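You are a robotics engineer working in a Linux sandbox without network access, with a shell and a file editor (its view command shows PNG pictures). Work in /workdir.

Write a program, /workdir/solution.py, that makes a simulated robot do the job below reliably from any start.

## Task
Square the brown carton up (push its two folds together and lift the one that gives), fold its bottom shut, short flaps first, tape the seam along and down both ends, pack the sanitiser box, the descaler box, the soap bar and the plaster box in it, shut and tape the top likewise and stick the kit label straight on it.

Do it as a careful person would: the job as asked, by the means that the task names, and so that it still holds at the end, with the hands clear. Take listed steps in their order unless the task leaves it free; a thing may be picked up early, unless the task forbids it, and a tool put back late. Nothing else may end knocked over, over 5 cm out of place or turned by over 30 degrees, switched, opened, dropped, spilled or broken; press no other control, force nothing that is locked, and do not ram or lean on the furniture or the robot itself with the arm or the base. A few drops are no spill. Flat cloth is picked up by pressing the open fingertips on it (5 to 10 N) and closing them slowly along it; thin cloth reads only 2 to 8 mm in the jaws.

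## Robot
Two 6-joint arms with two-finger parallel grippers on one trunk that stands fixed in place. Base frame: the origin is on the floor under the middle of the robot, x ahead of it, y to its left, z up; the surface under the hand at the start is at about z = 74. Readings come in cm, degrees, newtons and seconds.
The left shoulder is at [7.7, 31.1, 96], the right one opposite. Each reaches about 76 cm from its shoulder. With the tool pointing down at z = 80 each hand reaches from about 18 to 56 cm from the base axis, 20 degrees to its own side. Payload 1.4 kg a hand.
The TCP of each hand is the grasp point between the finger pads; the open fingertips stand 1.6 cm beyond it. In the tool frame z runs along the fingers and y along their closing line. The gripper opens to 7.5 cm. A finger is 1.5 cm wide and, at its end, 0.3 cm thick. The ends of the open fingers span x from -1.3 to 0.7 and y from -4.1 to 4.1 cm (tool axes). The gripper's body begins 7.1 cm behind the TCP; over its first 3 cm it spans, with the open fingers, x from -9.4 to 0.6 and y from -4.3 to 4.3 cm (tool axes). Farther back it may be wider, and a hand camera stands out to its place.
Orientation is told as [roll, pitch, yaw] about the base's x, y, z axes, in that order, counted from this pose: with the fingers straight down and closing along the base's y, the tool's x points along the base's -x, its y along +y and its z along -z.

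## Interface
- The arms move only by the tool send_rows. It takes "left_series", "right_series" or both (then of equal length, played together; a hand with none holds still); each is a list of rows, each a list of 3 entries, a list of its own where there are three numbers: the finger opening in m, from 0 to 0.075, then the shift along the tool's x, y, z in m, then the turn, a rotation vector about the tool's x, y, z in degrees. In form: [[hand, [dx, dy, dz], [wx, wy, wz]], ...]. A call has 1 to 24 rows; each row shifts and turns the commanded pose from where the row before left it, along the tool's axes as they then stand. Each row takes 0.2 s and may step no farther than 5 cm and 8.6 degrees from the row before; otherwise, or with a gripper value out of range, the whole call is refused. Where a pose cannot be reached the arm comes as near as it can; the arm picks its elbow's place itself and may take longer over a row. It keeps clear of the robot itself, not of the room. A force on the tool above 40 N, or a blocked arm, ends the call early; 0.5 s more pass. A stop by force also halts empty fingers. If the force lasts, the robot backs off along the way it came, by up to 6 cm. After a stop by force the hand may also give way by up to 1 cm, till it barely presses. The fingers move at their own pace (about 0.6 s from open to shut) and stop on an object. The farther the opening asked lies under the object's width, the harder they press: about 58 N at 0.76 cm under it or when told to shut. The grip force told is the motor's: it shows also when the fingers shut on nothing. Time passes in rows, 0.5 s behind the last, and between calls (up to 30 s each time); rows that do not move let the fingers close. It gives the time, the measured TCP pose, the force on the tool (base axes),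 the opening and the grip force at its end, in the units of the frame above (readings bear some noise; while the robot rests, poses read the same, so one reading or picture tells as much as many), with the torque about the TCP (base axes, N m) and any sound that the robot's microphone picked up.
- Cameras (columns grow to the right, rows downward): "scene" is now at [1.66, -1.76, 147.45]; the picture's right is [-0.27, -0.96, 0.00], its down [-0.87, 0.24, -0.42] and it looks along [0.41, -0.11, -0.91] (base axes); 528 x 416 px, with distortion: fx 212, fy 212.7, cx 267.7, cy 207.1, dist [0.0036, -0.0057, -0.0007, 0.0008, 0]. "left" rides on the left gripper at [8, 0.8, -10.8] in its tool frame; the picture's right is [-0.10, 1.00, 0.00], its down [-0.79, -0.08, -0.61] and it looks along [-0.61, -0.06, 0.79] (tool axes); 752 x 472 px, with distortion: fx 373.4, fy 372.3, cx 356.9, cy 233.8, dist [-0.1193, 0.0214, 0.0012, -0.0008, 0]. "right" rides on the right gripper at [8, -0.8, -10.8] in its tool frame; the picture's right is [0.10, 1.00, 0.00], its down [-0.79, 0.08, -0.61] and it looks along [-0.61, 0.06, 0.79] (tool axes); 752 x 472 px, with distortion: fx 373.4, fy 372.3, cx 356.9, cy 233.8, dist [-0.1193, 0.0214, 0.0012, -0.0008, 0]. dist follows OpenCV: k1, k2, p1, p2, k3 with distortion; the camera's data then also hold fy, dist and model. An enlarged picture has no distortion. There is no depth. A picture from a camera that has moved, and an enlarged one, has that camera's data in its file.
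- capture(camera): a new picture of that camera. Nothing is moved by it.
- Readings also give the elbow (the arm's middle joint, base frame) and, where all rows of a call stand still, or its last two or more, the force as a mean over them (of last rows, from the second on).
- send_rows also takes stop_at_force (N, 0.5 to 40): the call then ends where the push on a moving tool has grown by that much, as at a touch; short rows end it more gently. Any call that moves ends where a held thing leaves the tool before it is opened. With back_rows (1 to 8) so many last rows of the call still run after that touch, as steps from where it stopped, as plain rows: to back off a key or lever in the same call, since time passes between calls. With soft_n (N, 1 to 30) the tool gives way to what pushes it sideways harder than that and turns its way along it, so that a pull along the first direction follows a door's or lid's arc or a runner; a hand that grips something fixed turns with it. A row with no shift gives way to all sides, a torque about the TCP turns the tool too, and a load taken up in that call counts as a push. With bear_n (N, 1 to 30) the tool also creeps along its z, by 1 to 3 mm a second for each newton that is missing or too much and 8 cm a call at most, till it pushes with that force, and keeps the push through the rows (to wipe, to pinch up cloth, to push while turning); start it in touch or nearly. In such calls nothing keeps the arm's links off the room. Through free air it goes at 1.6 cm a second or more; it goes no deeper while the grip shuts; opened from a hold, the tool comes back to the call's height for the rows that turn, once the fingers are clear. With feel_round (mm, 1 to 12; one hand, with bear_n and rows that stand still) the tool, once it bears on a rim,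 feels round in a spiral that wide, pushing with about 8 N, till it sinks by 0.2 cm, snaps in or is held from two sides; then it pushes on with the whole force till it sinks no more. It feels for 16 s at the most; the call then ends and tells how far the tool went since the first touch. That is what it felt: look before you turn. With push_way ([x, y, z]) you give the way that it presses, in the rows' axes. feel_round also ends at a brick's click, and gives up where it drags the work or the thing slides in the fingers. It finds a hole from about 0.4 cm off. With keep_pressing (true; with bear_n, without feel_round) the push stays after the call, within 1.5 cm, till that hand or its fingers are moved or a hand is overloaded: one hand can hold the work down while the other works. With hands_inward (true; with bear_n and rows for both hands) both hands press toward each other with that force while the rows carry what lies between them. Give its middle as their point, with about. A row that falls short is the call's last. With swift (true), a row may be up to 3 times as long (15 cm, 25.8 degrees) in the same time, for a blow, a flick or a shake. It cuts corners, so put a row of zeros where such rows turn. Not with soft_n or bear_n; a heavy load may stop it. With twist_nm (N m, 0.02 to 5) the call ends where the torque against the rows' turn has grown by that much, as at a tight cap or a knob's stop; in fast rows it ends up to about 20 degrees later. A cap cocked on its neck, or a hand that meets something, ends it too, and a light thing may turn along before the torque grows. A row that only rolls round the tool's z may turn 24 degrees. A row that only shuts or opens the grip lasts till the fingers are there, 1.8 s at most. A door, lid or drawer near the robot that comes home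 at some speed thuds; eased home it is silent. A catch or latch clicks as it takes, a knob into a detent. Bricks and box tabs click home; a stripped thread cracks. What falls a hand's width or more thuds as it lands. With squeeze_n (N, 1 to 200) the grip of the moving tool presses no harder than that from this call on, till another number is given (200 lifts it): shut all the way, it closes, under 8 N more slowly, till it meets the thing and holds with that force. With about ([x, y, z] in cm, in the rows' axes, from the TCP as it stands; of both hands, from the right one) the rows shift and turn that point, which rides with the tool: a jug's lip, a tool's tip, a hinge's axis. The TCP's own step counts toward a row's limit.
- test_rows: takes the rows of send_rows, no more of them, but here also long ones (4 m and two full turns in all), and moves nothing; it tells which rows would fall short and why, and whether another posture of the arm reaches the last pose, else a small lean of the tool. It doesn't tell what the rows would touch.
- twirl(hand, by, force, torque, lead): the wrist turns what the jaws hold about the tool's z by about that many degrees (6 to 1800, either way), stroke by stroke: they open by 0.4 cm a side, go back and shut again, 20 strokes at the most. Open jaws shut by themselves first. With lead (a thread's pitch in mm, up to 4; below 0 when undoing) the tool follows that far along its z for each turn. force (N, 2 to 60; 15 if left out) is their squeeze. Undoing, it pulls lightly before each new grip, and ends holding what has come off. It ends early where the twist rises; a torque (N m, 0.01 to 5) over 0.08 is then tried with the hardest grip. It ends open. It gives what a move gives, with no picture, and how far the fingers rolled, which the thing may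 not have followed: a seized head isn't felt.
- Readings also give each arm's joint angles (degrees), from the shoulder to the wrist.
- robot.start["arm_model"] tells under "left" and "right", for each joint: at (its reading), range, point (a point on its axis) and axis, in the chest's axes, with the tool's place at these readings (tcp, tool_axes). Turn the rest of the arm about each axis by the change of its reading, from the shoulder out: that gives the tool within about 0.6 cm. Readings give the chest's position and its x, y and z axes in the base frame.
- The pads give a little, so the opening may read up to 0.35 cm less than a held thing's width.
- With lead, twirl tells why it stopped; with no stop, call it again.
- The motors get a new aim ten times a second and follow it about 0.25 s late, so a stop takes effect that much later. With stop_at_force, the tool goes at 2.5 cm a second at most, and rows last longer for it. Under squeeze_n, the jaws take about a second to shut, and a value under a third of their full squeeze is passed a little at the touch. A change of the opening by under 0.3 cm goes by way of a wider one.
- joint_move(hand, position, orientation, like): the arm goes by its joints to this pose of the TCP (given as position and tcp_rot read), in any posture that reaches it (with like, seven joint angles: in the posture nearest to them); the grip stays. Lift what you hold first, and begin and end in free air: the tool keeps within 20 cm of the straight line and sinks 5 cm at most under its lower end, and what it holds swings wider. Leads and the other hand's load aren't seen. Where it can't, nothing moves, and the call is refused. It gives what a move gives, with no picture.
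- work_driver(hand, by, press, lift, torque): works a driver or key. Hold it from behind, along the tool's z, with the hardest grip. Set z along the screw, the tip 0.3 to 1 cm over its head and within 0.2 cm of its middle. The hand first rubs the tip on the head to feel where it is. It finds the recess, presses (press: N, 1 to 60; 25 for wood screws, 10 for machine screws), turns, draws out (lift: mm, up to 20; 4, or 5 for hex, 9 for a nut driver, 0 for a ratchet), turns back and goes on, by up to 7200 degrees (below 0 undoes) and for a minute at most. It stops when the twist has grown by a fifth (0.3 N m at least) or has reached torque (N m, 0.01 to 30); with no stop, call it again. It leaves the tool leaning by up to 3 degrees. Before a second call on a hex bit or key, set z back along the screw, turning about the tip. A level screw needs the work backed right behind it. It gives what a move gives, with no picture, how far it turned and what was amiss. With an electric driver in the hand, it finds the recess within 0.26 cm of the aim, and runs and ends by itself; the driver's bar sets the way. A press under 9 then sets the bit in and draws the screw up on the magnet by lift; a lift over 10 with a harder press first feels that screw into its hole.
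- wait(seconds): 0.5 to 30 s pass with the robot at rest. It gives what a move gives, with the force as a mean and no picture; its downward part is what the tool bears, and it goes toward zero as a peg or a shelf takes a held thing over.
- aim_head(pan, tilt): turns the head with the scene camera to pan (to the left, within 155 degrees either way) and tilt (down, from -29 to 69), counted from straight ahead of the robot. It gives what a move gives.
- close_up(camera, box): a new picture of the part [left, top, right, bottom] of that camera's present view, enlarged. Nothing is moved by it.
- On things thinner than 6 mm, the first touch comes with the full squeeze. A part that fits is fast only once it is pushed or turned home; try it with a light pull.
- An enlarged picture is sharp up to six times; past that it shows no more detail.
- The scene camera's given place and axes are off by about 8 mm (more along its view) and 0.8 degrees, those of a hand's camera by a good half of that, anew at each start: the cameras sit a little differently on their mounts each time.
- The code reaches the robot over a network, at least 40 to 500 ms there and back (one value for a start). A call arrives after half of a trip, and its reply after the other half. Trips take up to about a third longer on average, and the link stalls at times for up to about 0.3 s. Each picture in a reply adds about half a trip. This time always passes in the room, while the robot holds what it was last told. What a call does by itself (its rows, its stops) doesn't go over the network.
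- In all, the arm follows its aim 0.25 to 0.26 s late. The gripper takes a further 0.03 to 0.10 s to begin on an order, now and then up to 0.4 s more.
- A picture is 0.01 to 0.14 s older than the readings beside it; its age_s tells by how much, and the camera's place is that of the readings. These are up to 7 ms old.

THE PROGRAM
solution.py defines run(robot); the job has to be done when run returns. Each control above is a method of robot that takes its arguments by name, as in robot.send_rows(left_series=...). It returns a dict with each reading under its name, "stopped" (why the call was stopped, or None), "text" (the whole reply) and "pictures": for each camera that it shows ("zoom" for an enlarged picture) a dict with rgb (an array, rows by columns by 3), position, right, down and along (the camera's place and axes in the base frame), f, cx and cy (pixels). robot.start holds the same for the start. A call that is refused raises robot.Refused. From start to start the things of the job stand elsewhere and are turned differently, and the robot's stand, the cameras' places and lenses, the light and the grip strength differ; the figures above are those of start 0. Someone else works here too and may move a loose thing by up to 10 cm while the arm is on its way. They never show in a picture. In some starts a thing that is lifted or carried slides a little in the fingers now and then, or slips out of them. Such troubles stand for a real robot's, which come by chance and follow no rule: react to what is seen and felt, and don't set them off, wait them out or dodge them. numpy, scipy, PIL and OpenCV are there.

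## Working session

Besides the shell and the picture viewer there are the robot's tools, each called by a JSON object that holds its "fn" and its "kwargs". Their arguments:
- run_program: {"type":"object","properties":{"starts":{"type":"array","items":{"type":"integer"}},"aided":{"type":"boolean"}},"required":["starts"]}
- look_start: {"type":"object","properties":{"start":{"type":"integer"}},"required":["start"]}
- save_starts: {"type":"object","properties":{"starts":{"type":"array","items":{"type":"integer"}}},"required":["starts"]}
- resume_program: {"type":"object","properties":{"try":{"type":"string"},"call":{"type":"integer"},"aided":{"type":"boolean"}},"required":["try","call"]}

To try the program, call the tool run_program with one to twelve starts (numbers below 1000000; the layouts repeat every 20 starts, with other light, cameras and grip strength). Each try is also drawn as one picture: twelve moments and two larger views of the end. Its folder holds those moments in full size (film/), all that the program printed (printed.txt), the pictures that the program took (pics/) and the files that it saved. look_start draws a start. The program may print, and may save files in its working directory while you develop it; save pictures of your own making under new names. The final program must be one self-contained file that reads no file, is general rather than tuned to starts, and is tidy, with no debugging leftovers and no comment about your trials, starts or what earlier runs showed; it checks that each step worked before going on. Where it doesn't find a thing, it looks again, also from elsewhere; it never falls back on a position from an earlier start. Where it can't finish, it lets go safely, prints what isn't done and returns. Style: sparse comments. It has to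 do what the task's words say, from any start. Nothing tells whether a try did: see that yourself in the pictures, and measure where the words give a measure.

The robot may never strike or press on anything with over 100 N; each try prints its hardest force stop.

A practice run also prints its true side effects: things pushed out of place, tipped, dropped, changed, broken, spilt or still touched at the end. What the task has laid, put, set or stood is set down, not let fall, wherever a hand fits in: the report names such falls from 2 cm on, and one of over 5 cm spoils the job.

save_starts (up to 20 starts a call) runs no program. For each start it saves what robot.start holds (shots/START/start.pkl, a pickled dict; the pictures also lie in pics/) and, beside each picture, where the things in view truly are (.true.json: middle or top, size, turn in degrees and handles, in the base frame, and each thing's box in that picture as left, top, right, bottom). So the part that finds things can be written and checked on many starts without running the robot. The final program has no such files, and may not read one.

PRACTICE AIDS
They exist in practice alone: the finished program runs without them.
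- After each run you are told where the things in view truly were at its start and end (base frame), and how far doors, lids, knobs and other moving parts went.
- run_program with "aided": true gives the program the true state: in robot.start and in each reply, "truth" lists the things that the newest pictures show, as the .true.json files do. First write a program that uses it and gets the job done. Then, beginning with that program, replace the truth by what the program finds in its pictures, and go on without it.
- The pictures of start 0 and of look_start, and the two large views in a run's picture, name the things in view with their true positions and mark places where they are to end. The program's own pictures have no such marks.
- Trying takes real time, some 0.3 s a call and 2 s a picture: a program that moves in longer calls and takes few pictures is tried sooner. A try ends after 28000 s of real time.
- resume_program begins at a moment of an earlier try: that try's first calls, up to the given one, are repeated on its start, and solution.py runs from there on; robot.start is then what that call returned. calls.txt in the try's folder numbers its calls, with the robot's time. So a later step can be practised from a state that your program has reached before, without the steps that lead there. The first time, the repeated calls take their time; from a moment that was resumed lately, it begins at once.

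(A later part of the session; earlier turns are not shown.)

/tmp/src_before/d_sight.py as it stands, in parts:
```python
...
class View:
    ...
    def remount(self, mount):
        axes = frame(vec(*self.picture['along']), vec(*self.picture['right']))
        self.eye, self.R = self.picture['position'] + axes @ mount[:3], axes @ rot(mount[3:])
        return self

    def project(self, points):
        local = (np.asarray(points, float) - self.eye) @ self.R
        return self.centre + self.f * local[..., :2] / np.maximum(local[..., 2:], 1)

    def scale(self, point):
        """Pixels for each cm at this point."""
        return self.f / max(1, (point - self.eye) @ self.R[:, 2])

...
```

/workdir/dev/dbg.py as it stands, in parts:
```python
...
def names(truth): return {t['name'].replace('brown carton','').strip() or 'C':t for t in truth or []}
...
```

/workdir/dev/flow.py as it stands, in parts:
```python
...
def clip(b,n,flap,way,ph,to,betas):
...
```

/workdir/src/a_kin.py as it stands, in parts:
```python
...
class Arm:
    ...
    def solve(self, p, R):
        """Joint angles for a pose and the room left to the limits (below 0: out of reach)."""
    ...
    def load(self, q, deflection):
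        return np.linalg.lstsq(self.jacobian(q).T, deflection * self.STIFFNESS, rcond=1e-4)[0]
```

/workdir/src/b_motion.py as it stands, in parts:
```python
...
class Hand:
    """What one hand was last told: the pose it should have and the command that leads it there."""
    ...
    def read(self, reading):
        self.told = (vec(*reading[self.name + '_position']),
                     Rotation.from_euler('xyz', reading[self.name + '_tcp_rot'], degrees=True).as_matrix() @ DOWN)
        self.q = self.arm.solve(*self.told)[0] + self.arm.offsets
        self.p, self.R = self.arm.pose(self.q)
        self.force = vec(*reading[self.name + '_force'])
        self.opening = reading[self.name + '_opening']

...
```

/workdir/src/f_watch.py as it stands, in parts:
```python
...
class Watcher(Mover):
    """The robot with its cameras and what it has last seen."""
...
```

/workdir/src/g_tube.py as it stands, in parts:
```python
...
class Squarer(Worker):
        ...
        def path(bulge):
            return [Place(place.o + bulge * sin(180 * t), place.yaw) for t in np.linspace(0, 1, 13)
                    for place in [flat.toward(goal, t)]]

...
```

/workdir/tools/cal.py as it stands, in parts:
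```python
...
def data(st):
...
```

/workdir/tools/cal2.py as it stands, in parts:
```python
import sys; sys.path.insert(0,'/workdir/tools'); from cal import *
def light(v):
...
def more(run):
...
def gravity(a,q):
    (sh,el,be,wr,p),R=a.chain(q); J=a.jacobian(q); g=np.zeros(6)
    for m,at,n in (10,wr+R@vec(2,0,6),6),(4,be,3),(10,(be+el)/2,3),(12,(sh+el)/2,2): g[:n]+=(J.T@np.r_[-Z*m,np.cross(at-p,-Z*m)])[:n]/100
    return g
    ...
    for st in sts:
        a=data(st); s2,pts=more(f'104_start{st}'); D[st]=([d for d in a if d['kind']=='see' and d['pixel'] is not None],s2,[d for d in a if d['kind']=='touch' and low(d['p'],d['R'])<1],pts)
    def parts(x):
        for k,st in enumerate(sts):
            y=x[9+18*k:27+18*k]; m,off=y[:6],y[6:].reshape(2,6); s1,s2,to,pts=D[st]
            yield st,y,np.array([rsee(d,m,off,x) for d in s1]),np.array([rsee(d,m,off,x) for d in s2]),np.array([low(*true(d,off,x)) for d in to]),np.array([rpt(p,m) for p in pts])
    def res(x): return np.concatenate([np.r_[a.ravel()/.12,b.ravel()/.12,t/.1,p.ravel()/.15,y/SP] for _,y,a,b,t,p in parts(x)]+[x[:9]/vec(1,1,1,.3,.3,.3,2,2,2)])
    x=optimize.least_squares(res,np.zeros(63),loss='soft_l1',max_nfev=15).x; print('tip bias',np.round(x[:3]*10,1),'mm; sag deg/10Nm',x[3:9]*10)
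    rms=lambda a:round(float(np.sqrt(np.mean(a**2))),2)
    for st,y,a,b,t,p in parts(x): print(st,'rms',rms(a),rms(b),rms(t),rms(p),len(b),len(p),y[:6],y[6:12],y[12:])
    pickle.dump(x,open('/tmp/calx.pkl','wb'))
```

```bash
cd /workdir; python - <<'E'
s=open('tools/cal2.py').read()
i=s.index("    x=optimize.least_squares"); j=s.index("print('tip bias'")
s=s[:i]+"""    x=np.zeros(63)
    for it in range(2):
        r0=res(x); J=np.array([(res(x+.01*e)-r0)/.01 for e in np.eye(63)]).T; dx=0*x; prior=np.array([0]*len(r0))
        for k in range(30): w=1/np.sqrt(1+((r0+J@dx)/2.5)**2); dx=-np.linalg.lstsq(J*w[:,None],r0*w,rcond=None)[0]
        x=x+dx
    print('sd',np.sqrt(np.diag(np.linalg.inv(J.T@J)))[:9]*10); """+s[j:]
s=s.replace("    pickle.dump(x,open","""    for st,y,a,b,t,p in parts(x): print(st,'cal',' '.join('%d,%d'%tuple(np.round(10*r)) for r in b),'\\n  touch',np.round(t*10).astype(int),'\\n  pts',np.round(10*np.hypot(*p.T)).astype(int))
    pickle.dump(x,open""")
open('tools/cal2.py','w').write(s)
E
time python tools/cal2.py
```

```text
sd [ 0.2  0.4  0.5  3.   0.1  0.3  1.6  3.2 16.5]
tip bias [-0.3  0.4 -1.5] mm; sag deg/10Nm [-0.   0.5  1.   4.5 -5.  18.7]
6 rms 0.25 0.2 0.11 0.3 18 38 [ 0.4 -0.5 -0.2 -0.2  0.  -0.5] [-1.1 -0.4 -0.4  1.8 -2.5  0.5] [-0.1 -0.4 -0.1  0.8  0.1 -0.7]
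0 rms 0.2 0.28 0.15 0.15 18 47 [-1.2  0.1  2.  -0.3  0.5  1.1] [ 1.4 -0.8 -0.3 -0.4  1.7  0.7] [-1.  -0.4 -0.1  0.6 -2.7  0.3]
15 rms 0.14 0.53 0.06 0.38 18 38 [-0.8  0.   1.2  0.3  1.1  0.2] [ 0.1 -0.4 -0.3  0.3 -0.4 -0.7] [-0.6 -0.4 -0.3  1.4 -1.5  0.7]
6 cal -2,3 0,2 0,0 1,-3 0,-1 4,-2 1,-2 -2,0 -1,2 5,0 -1,0 -3,0 -3,0 0,0 -5,2 -1,1 1,-2 2,0 
  touch [ 1 -1  0  1  0  1  1  1  0  3 -1  1 -1] 
  pts [ 3  0  4  3 10  4  4  2  4  3  5  4  4  3  5  4  2  2  4  4  4  2  5  4  3  1  4  3 11  4  2  1  4  4  1  3  4  5]
0 cal 3,-5 2,1 -4,3 -3,-1 0,0 -2,1 -3,-1 -1,-4 0,-1 2,0 1,0 1,1 -7,1 -6,1 -8,4 0,0 0,-1 3,-1 
  touch [ 0 -2 -3  0 -4 -2  0  0  0 -2  0  0  0  0] 
  pts [3 3 3 4 1 1 1 2 2 3 2 1 1 2 1 2 0 0 1 1 0 4 1 2 0 1 1 1 0 3 3 3 4 1 1 2 2 3 4 0 1 3 2 3 3 1 1]
15 cal 0,0 1,0 0,0 0,-1 0,0 1,0 -2,-1 -14,28 -1,1 2,-1 0,1 1,0 -2,1 -1,0 -4,2 0,0 1,-1 2,0 
  touch [-1  0  0  0  2  0 -1  0  0  0  0  0  0  0] 
  pts [ 3  4  2  2  2 12  1  1  1  1  1  1  1  1  2  1  2 21  1  1  3  0  2  1  4  4  3  2  2 12  2  1  4  3  1  4  8  9]
real	0m9.726s
user	0m8.784s
sys	0m0.148s
```

```bash
cd /workdir; cat > /tmp/c5.py <<'E'
import sys; sys.path.insert(0,'/workdir/tools'); from cal2 import *
sts=6,0,15; D={}
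for st in sts:
    a=data(st); s2,pts=more(f'104_start{st}'); prev={n:ARMS[n].solve(*Watcher.PARK[n][:2])[0] for n in HANDS}
    for d in s2: d['lead']=np.clip((d['q']-prev[d['name']])/3,-1,1); prev[d['name']]=d['q']
    for d in a: d['lead']=np.clip(3*d.get('lead',0*d['q']),-1,1)
    D[st]=([d for d in a if d['kind']=='see' and d['pixel'] is not None]+s2,[d for d in a if d['kind']=='touch' and low(d['p'],d['R'])<1],pts)
    for d in D[st][0]+D[st][1]: d['g']=gravity(ARMS[d['name']],d['q'])
G=dict(bias=(3,1),sag=(6,vec(.3,.3,.3,2,2,2)),back=(6,1),gsign=(6,1),gear=(6,.02))
L=dict(mount=(6,SP[:6]),off=(12,SP[6:]),f=(1,.01),base=(6,.4),tool=(6,.4),trot=(6,2),brot=(6,.6),gear2=(12,.01),back2=(12,.5))
idx={}; n=0; sd=[]
for k,(m,s) in G.items(): idx[k]=slice(n,n+m); n+=m; sd+=list(s*np.ones(m))
for st in sts:
    for k,(m,s) in L.items(): idx[k,st]=slice(n,n+m); n+=m; sd+=list(s*np.ones(m))
sd=np.array(sd)
def res(x,st):
    g=lambda k:x[idx[k]]; l=lambda k:x[idx[k,st]]; see,to,pts=D[st]
    def pose(d):
        i=HANDS.index(d['name']); a=ARMS[d['name']]; h=lambda k:l(k).reshape(2,-1)[i]
        p,R=a.pose(d['q']+h('off')+d['g']*g('sag')-d['lead']*(g('back')+h('back2'))+np.tanh(d['g']/.2)*g('gsign')+(g('gear')+h('gear2'))*(d['q']-vec(0,30,100,30,90,0)))
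        B=rot(h('brot')); return a.base+B@(p+R@h('tool')-a.base)+h('base'),B@R@rot(h('trot'))
    def proj(v,P):
        v.remount(l('mount')); return (v.project(P)-v.centre)*(1+l('f'))+v.centre
    a=[(proj(d['view'],p+R@g('bias'))-d['pixel'])/d['view'].scale(p) for d in see for p,R in [pose(d)]]
    return np.ravel(a),np.array([low(*pose(d)) for d in to]),np.ravel([(proj(v,P)-px)/v.scale(P) for v,px,P in pts])
R0=[];J=[];kind=[]
for st in sts:
    r=res(np.zeros(n),st); r0=np.concatenate(r); kind+=[i for i,q in enumerate(r) for _ in q]; j=np.zeros((len(r0),n))
    for k,sl in idx.items():
        if type(k)==str or k[1]==st:
            for c in range(sl.start,sl.stop): e=np.zeros(n); e[c]=.01*sd[c]; j[:,c]=(np.concatenate(res(e,st))-r0)/.01
    R0.append(r0); J.append(j)
r0=np.concatenate(R0); J=np.vstack(J); kind=np.array(kind); sig=vec(.1,.1,.15)[kind]
def fit(names,show=()):
    c=np.concatenate([np.arange(n)[sl] for k,sl in idx.items() if (k if type(k)==str else k[0]) in names]); A=J[:,c]/sig[:,None]; b=r0/sig; x=np.zeros(len(c))
    for it in range(30): w=1/(1+((b+A@x)/2.5)**2); H=A.T@(A*w[:,None])+np.eye(len(c)); x=-np.linalg.solve(H,A.T@(w*b))
    r=b+A@x; ev=(6.25*np.log(1+(r/2.5)**2)).sum()+x@x+np.linalg.slogdet(H)[1]; X_=np.zeros(n); X_[c]=x*sd[c]
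    print('+'.join(names[2:]).ljust(22),'ev %.0f'%ev,'mad',[round(float(1.48*np.median(abs(r*sig)[kind==i])),2) for i in range(3)],*[np.round(X_[idx[k]],2).tolist() for k in show if k in G],*[np.round(X_[idx[k,st]],3 if k in('f','gear2') else 1).tolist() for k in show if k in L for st in sts])
    return ev
cur=['mount','off']; fit(cur)
for step in range(4):
    import io,contextlib
    with contextlib.redirect_stdout(io.StringIO() if step else sys.stdout): sc={k:fit(cur+[k]) for k in list(G)+list(L) if k not in cur}
    cur.append(min(sc,key=sc.get)); fit(cur,cur[-1:])
fit(cur,cur[1:])
E
time python /tmp/c5.py
```

```text
                       ev 1801 mad [0.17, 0.1, 0.17]
bias                   ev 1708 mad [0.15, 0.08, 0.2]
sag                    ev 1656 mad [0.15, 0.07, 0.2]
back                   ev 1702 mad [0.14, 0.07, 0.19]
gsign                  ev 1730 mad [0.16, 0.08, 0.19]
gear                   ev 1475 mad [0.15, 0.11, 0.12]
f                      ev 1804 mad [0.17, 0.09, 0.17]
base                   ev 1099 mad [0.11, 0.07, 0.12]
tool                   ev 1733 mad [0.15, 0.1, 0.19]
trot                   ev 1801 mad [0.18, 0.09, 0.17]
brot                   ev 1593 mad [0.15, 0.1, 0.17]
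gear2                  ev 1370 mad [0.13, 0.11, 0.13]
back2                  ev 1731 mad [0.13, 0.07, 0.18]
base                   ev 1099 mad [0.11, 0.07, 0.12] [1.2, 0.5, 0.3, 1.4, -0.0, 0.1] [-0.9, -0.0, 0.7, 0.9, -0.5, 0.5] [0.2, 0.2, 0.2, 0.8, -0.4, 0.4]
base+back              ev 1009 mad [0.07, 0.07, 0.11] [0.16, 0.03, -0.0, 0.08, 0.02, 0.28]
base+back+gear         ev 932 mad [0.06, 0.08, 0.1] [-0.01, -0.01, -0.01, -0.02, 0.0, -0.01]
base+back+gear+brot    ev 927 mad [0.06, 0.06, 0.1] [0.1, -0.8, 0.1, 0.4, -0.7, 0.2] [0.3, -0.3, -0.2, -0.0, -0.5, -0.2] [0.1, -0.3, -0.0, 0.2, -0.6, -0.1]
base+back+gear+brot    ev 927 mad [0.06, 0.06, 0.1] [0.16, 0.04, 0.01, 0.04, 0.04, 0.2] [-0.01, -0.0, -0.01, -0.02, 0.0, -0.01] [-0.3, 0.3, 0.4, 2.1, -2.1, 1.5, 0.4, 0.3, 0.4, 2.6, 1.5, 1.2] [0.4, 0.2, 0.0, -2.9, 1.6, 0.3, -0.4, 0.3, 0.5, 1.2, -2.6, 0.6] [0.1, 0.0, 0.2, -0.2, -0.3, -1.0, -0.1, 0.2, 0.7, 0.8, -1.3, 1.3] [0.9, 0.4, -0.3, 1.0, 0.1, -0.3] [-1.2, -0.2, 0.3, 0.5, -0.3, 0.0] [-0.1, 0.1, -0.1, 0.4, -0.2, 0.0] [0.1, -0.8, 0.1, 0.4, -0.7, 0.2] [0.3, -0.3, -0.2, -0.0, -0.5, -0.2] [0.1, -0.3, -0.0, 0.2, -0.6, -0.1]
real	0m7.435s
user	0m7.969s
sys	0m0.146s
```

```bash
cd /workdir; python - <<'E'
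s=open('/tmp/c5.py').read()
s=s.replace("B=rot(h('brot')); return a.base+","qr=REF(st,d['name']); p=p-(a.pose(qr+h('off'))[0]-a.pose(qr)[0])\n        B=rot(h('brot')); return a.base+")
s=s.replace("def res(x,st):","""ST={st:pickle.load(open(f'/workdir/shots/{st}/start.pkl','rb')) for st in sts}; Q0={(st,n):Hand(n,ST[st]).q for st in sts for n in HANDS}
REF=(lambda st,n:Q0[st,n]) if sys.argv[1]=='s' else lambda st,n:vec(*eval(sys.argv[1]))
def res(x,st):""").replace("base=(6,.4)","base=(6,.2)").replace("tool=(6,.4)","tool=(6,.2)")
i=s.index("cur=['mount'")
s=s[:i]+"""print(sys.argv[1]); fit(['mount','off','back']); fit(['mount','off','back','base'],['base'])
if len(sys.argv)>2:
    for k in 'sag','gear','tool','bias','gsign': fit(['mount','off','back','base',k],[k])
    fit(['mount','off','back','base','sag'],['off','mount'])
"""
open('/tmp/c6.py','w').write(s)
E
for r in s "0,30,100,50,90,0" "20,40,100,40,90,-20" "20,35,125,20,90,-20"; do python /tmp/c6.py $r; done
```

```text
s
back                   ev 1303 mad [0.13, 0.16, 0.11]
back+base              ev 975 mad [0.07, 0.09, 0.11] [0.1, 0.2, 0.1, 0.4, -0.6, -0.1] [0.0, 0.6, 0.1, 0.1, -0.3, 0.2] [0.2, 0.1, -0.0, 0.1, -0.4, 0.1]
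0,30,100,50,90,0
back                   ev 902 mad [0.07, 0.1, 0.12]
back+base              ev 937 mad [0.07, 0.08, 0.11] [-0.0, -0.1, 0.1, 0.1, -0.1, -0.0] [0.1, 0.0, 0.0, 0.0, 0.0, 0.1] [0.1, 0.1, -0.0, -0.0, 0.0, 0.1]
20,40,100,40,90,-20
back                   ev 1386 mad [0.11, 0.1, 0.15]
back+base              ev 962 mad [0.07, 0.08, 0.1] [-0.2, 0.5, -0.0, 0.1, -0.5, -0.0] [0.0, -0.3, 0.0, -0.2, -0.3, -0.0] [0.0, 0.1, -0.1, -0.2, -0.3, 0.0]
20,35,125,20,90,-20
back                   ev 1352 mad [0.11, 0.16, 0.13]
back+base              ev 968 mad [0.07, 0.08, 0.1] [-0.3, 0.4, 0.1, 0.1, -0.6, 0.1] [-0.0, -0.3, 0.2, -0.3, -0.3, 0.1] [-0.0, 0.1, 0.0, -0.3, -0.3, 0.1]
```

```bash
cd /workdir; ls; wc -l src/*.py
```

```text
dev
pics
runs
shots
solution.py
src
start0
tools
view
   146 src/a_kin.py
   183 src/b_motion.py
   124 src/c_room.py
   151 src/d_sight.py
   318 src/e_things.py
   217 src/f_watch.py
   277 src/g_tube.py
   325 src/h_flaps.py
   188 src/i_tape.py
   189 src/j_pack.py
    30 src/k_job.py
  2148 total
```

```bash
cd /workdir; cat src/a_kin.py src/b_motion.py
```

```text
import contextlib
import itertools
from collections import namedtuple

import cv2
import numpy as np
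from scipy import ndimage, optimize
from scipy.spatial import distance
from scipy.spatial.transform import Rotation

LEFT, RIGHT = HANDS = ('left', 'right')
OTHER = {LEFT: RIGHT, RIGHT: LEFT}
X, Y, Z = np.eye(3)
ZERO = np.zeros(3)
DOWN = np.diag([-1.0, 1.0, -1.0])


class Trouble(Exception):
    """A step did not work."""


def vec(*values):
    return np.array(values, float)


def unit(v):
    return np.asarray(v, float) / np.linalg.norm(v)


def norm(v):
    return float(np.linalg.norm(v))


def wrap(angle, period=360.0):
    return (angle + period / 2) % period - period / 2


def sin(angle):
    return np.sin(np.radians(angle))


def cos(angle):
    return np.cos(np.radians(angle))


def bearing(v):
    return float(np.degrees(np.arctan2(v[1], v[0])))


def rot(rotvec):
    return cv2.Rodrigues(np.radians(np.asarray(rotvec, float)))[0]


def rotvec(R):
    return Rotation.from_matrix(R).as_rotvec(degrees=True)


def Rx(angle):
    return rot(angle * X)


def Ry(angle):
    return rot(angle * Y)


def Rz(angle):
    return rot(angle * Z)


def frame(z, x):
    z = unit(z)
    x = unit(x - z * np.dot(x, z))
    return np.column_stack([x, np.cross(z, x), z])


# ---------------------------------------------------------------- arms

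class Arm:
    """Kinematics and compliance of one arm (cm, degrees, newtons)."""

    LOW = vec(-148, -88, 2, -88, 2, -118)
    HIGH = vec(173, 118, 175, 88, 178, 118)
    UPPER, FORE, LINK, BEND = 26.4, 25.23, 7.4, 13.76
    TIP = vec(4.45, 0, 16.63)
    STIFFNESS = np.radians(vec(8000, 8000, 8000, 1000, 1000, 1000))
    FRICTION = vec(0.28, 0.48, 0.65, 0.77, 0.75, 0.76)
    LOAD_FRICTION = vec(0, 0.43, 0.2, 0.62, 0.85, 0) / 30
    MOST_LEAD = 11.5

    def __init__(self, name):
        self.side = 1 if name == RIGHT else -1
        self.base = vec(6, -30 * self.side, 96)
        self.offsets = np.zeros(6)

    def chain(self, q):
        """Shoulder, elbow, two wrist joints, TCP and the tool's axes."""
        out = vec(cos(q[0]), self.side * sin(q[0]), 0)
        points = [self.base + 2 * out]
        pitch = q[1] + q[2] + q[3]
        for length, angle in (self.UPPER, q[1]), (self.FORE, q[1] + q[2] - self.BEND), (self.LINK, pitch):
            points.append(points[-1] + length * (out * sin(angle) + Z * cos(angle)))
        R = Rz(self.side * q[0]) @ Ry(pitch - 180) @ Rx(self.side * (90 - q[4])) @ Rz(-self.side * q[5]) @ DOWN
        return points + [points[-1] + R @ self.TIP], R

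    def pose(self, q):
        points, R = self.chain(q)
        return points[-1], R

    def solve(self, p, R):
        """Joint angles for a pose and the room left to the limits (below 0: out of reach)."""
        wrist = p - R @ self.TIP - self.base
        azimuth = bearing(wrist)
        M = Rz(-azimuth) @ R @ DOWN
        pitch = (np.degrees(np.arctan2(M[0, 2], M[2, 2])) + 240) % 360 - 60
        lean = -np.degrees(np.arcsin(np.clip(M[1, 2], -1, 1)))
        roll = np.degrees(np.arctan2(M[1, 0], M[1, 1]))
        r = np.hypot(*wrist[:2]) - 2 - self.LINK * sin(pitch)
        h = wrist[2] - self.LINK * cos(pitch)
        span = np.hypot(r, h)
        a, b = self.UPPER, self.FORE
        elbow = np.degrees(np.arccos(np.clip((span ** 2 - a * a - b * b) / (2 * a * b), -1, 1)))
        shoulder = np.degrees(np.arctan2(r, h) - np.arctan2(b * sin(elbow), a + b * cos(elbow)))
        elbow += self.BEND
        q = vec(self.side * azimuth, shoulder, elbow, pitch - shoulder - elbow, 90 - self.side * lean, -self.side * roll)
        motors = q - self.offsets
        return q, min((motors - self.LOW).min(), (self.HIGH - motors).min(), 4 * (a + b - span - 0.5))

    def jacobian(self, q):
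        (_, *points), R = self.chain(q)
        out = vec(cos(q[0]), self.side * sin(q[0]), 0)
        across = np.cross(Z, out)
        pitch = q[1] + q[2] + q[3]
        lean = self.side * (out * cos(pitch) - Z * sin(pitch))
        axes = [self.side * Z, across, across, across, lean, self.side * R[:, 2]]
        pivots = [self.base, self.base + 2 * out, points[0], points[1], points[2], points[2]]
        return np.array([np.r_[np.cross(a, points[-1] - o), a] for a, o in zip(axes, pivots)]).T

    def deflection(self, q, load):
        """How far the joints' aims must lead for the tool to exert this force and torque."""
        return self.jacobian(q).T @ load / self.STIFFNESS

    def friction(self, q):
        return self.FRICTION + self.LOAD_FRICTION * abs(self.jacobian(q)[2])

    def load(self, q, deflection):
        return np.linalg.lstsq(self.jacobian(q).T, deflection * self.STIFFNESS, rcond=1e-4)[0]


Way = namedtuple('Way', 'p R force torque grip', defaults=(None, ZERO, ZERO, None))


def tip(point, R, force=ZERO, grip=None):
    """The way that has the fingertips at a point, pressing with a force."""
    reach = 1.4 * R[:, 2]
    return Way(point - reach, R, force, np.cross(reach, force), grip)


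def lean(toward, angle, x):
    """Tool axes that point down, the fingertips ahead toward one side by this angle."""
    return frame(unit(toward) * sin(angle) - Z * cos(angle), x)


def raised(way, by):
    return way._replace(p=way.p + by * Z)


class Hand:
    """What one hand was last told: the pose it should have and the command that leads it there."""

    def __init__(self, name, reading):
        self.name = name
        self.arm = Arm(name)
        self.grip = float(np.clip(reading[name + '_opening'], 0, 7.5))
        self.read(reading)
        self.rest()

    def read(self, reading):
        self.told = (vec(*reading[self.name + '_position']),
                     Rotation.from_euler('xyz', reading[self.name + '_tcp_rot'], degrees=True).as_matrix() @ DOWN)
        self.q = self.arm.solve(*self.told)[0] + self.arm.offsets
        self.p, self.R = self.arm.pose(self.q)
        self.force = vec(*reading[self.name + '_force'])
        self.opening = reading[self.name + '_opening']

    @property
    def fingertip(self):
        return self.p + 1.4 * self.R[:, 2]

    def rest(self):
        self.goal = Way(self.p, self.R, grip=self.grip)
        self.command = self.told
        self.lead = np.zeros(6)

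    def swing(self, *ways):
        """Ways that lead through the given ones by even turns of the joints."""
        out, last = [], self.goal
        for way in ways:
            way = self.complete(way, last)
            a, b = (self.arm.solve(w.p, w.R)[0] for w in (last, way))
            count = 1 + int(abs(b - a).max() / 10)
            for k in range(1, count):
                p, R = self.arm.pose(a + (b - a) * k / count)
                out.append(between(last, way, k / count)._replace(p=p, R=R))
            out.append(way)
            last = way
        return out

    def complete(self, way, before):
        return Way(np.asarray(way.p, float), before.R if way.R is None else way.R, np.asarray(way.force, float),
                   np.asarray(way.torque, float), before.grip if way.grip is None else way.grip)

    def commands(self, ways):
        """Commanded poses for these ways, with the joints' give and friction allowed for."""
        arm, lead, out = self.arm, self.lead, []
        last = arm.solve(self.goal.p, self.goal.R)[0]
        for way in ways:
            q, room = arm.solve(way.p, way.R)
            if room < (-2 if way is ways[-1] else -20):
                raise Trouble(f'the {self.name} hand cannot reach {way.p.round()}')
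            friction = arm.friction(q)
            lead = np.clip(lead + 3 * (q - last), np.minimum(lead, -friction), np.maximum(lead, friction))
            give = lead + arm.deflection(q, np.r_[way.force, way.torque])
            aim = q + give * min(1, arm.MOST_LEAD / (norm(arm.pose(q + give)[0] - way.p) + 1e-6))
            aim = np.clip(aim - arm.offsets, arm.LOW + 0.5, arm.HIGH - 0.5)
            aim[2] = max(aim[2], arm.BEND + 8)
            out.append((way, arm.pose(aim), lead))
            last = q
        return out

    def batch_size(self, rows):
        """How many rows go in one call: a command that runs far ahead of the tool within a call counts as blocked."""
        ahead = [norm(command[0] - way.p - self.command[0] + self.goal.p) for _, way, command, _ in rows[:24]]
        return next((k for k, by in enumerate(ahead) if k and by > 5.5), len(ahead))


def between(a, b, t):
    return Way(a.p + t * (b.p - a.p), a.R @ rot(t * rotvec(a.R.T @ b.R)), a.force + t * (b.force - a.force),
               a.torque + t * (b.torque - a.torque), b.grip)


class Body:
    """The robot with both hands."""

    def __init__(self, robot):
        self.robot = robot
        self.hands = {name: Hand(name, robot.start) for name in HANDS}
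        self.left, self.right = self.hands[LEFT], self.hands[RIGHT]
        self.reply = robot.start
        self.sounds = ''

    def call(self, control, **arguments):
        try:
            self.reply = getattr(self.robot, control)(**arguments)
        except self.robot.Refused as refusal:
            raise Trouble(f'{control} was refused: {refusal}') from None
        self.sounds += ''.join(line for line in self.reply['text'].splitlines() if line.startswith('heard'))
        for hand in self.hands.values():
            if hand.name + '_position' in self.reply:
                hand.read(self.reply)
        return self.reply

    def move(self, step=3.0, hold=0, **tracks):
        """Leads the hands named through their ways, in step with each other."""
        options = {key: tracks.pop(key) for key in list(tracks) if key not in HANDS}
        tracks = {name: [ways] if isinstance(ways, Way) else list(ways) for name, ways in tracks.items()}
        dense = {name: [] for name in tracks}
        last = {name: self.hands[name].goal for name in tracks}
        for i in range(max(map(len, tracks.values()))):
            goal = {name: self.hands[name].complete(ways[min(i, len(ways) - 1)], last[name])
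                    for name, ways in tracks.items()}
            count = 1 + int(max(max(norm(goal[n].p - last[n].p), norm(rotvec(last[n].R.T @ goal[n].R)) / 2,
                                    norm(goal[n].force - last[n].force) / 2) for n in tracks) / step)
            for name in tracks:
                dense[name] += [between(last[name], goal[name], (k + 1) / count) for k in range(count)]
                self.hands[name].grip = goal[name].grip
            last = goal
        self.play({name: self.hands[name].commands(ways + ways[-1:] * hold) for name, ways in dense.items()},
                  **options)

    def play(self, plans, **options):
        rows = {name: [] for name in plans}
        pose = {name: self.hands[name].command for name in plans}
        for entries in zip(*plans.values()):
            steps = {name: (entry[1][0] - pose[name][0], rotvec(pose[name][1].T @ entry[1][1]))
                     for name, entry in zip(plans, entries)}
            parts = 1 + int(max(max(norm(shift) / 4.9, norm(turn) / 8.4) for shift, turn in steps.values()))
            for name, (way, _, lead) in zip(plans, entries):
                shift, turn = steps[name][0] / parts, steps[name][1] / parts
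                for _ in range(parts):
                    p, R = pose[name]
                    pose[name] = (p + shift, R @ rot(turn))
                    rows[name].append(([way.grip / 100, (R.T @ shift / 100).tolist(), turn.tolist()],
                                       way, pose[name], lead))
        while any(rows.values()):
            count = min(self.hands[name].batch_size(entries) for name, entries in rows.items())
            batch = {name: entries[:count] for name, entries in rows.items()}
            rows = {name: entries[count:] for name, entries in rows.items()}
            reply = self.call('send_rows', **{name + '_series': [e[0] for e in entries]
                                              for name, entries in batch.items()}, **options)
            for name, entries in batch.items():
                hand = self.hands[name]
                _, hand.goal, hand.command, hand.lead = entries[-1]
            if reply['stopped']:
                for name in batch:
                    self.hands[name].rest()
                raise Trouble(f"a move was stopped: {reply['stopped']}")

    def touch(self, name, way, force=6):
        """Goes toward a way until the hand meets something, and tells whether it did."""
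        try:
            self.move(step=0.3, stop_at_force=force, **{name: way})
        except Trouble:
            if not self.reply.get('stopped'):
                raise
        return bool(self.reply['stopped'])

    def settle(self, *names, within=0.2, tries=2):
        """In free air: takes out what friction has left between the hands and their goals."""
        for _ in range(tries):
            off = [hand for hand in map(self.hands.get, names) if norm(hand.p - hand.goal.p) > within]
            if not off:
                break
            for hand in off:
                error = hand.arm.solve(hand.goal.p, hand.goal.R)[0] - hand.q
                hand.lead = np.clip(hand.lead + error, -2.5, 2.5)
            self.move(hold=1, **{hand.name: hand.goal._replace(grip=None) for hand in off})

    def set_grip(self, name, opening, **options):
        self.move(hold=3, **{name: self.hands[name].goal._replace(grip=opening)}, **options)
```

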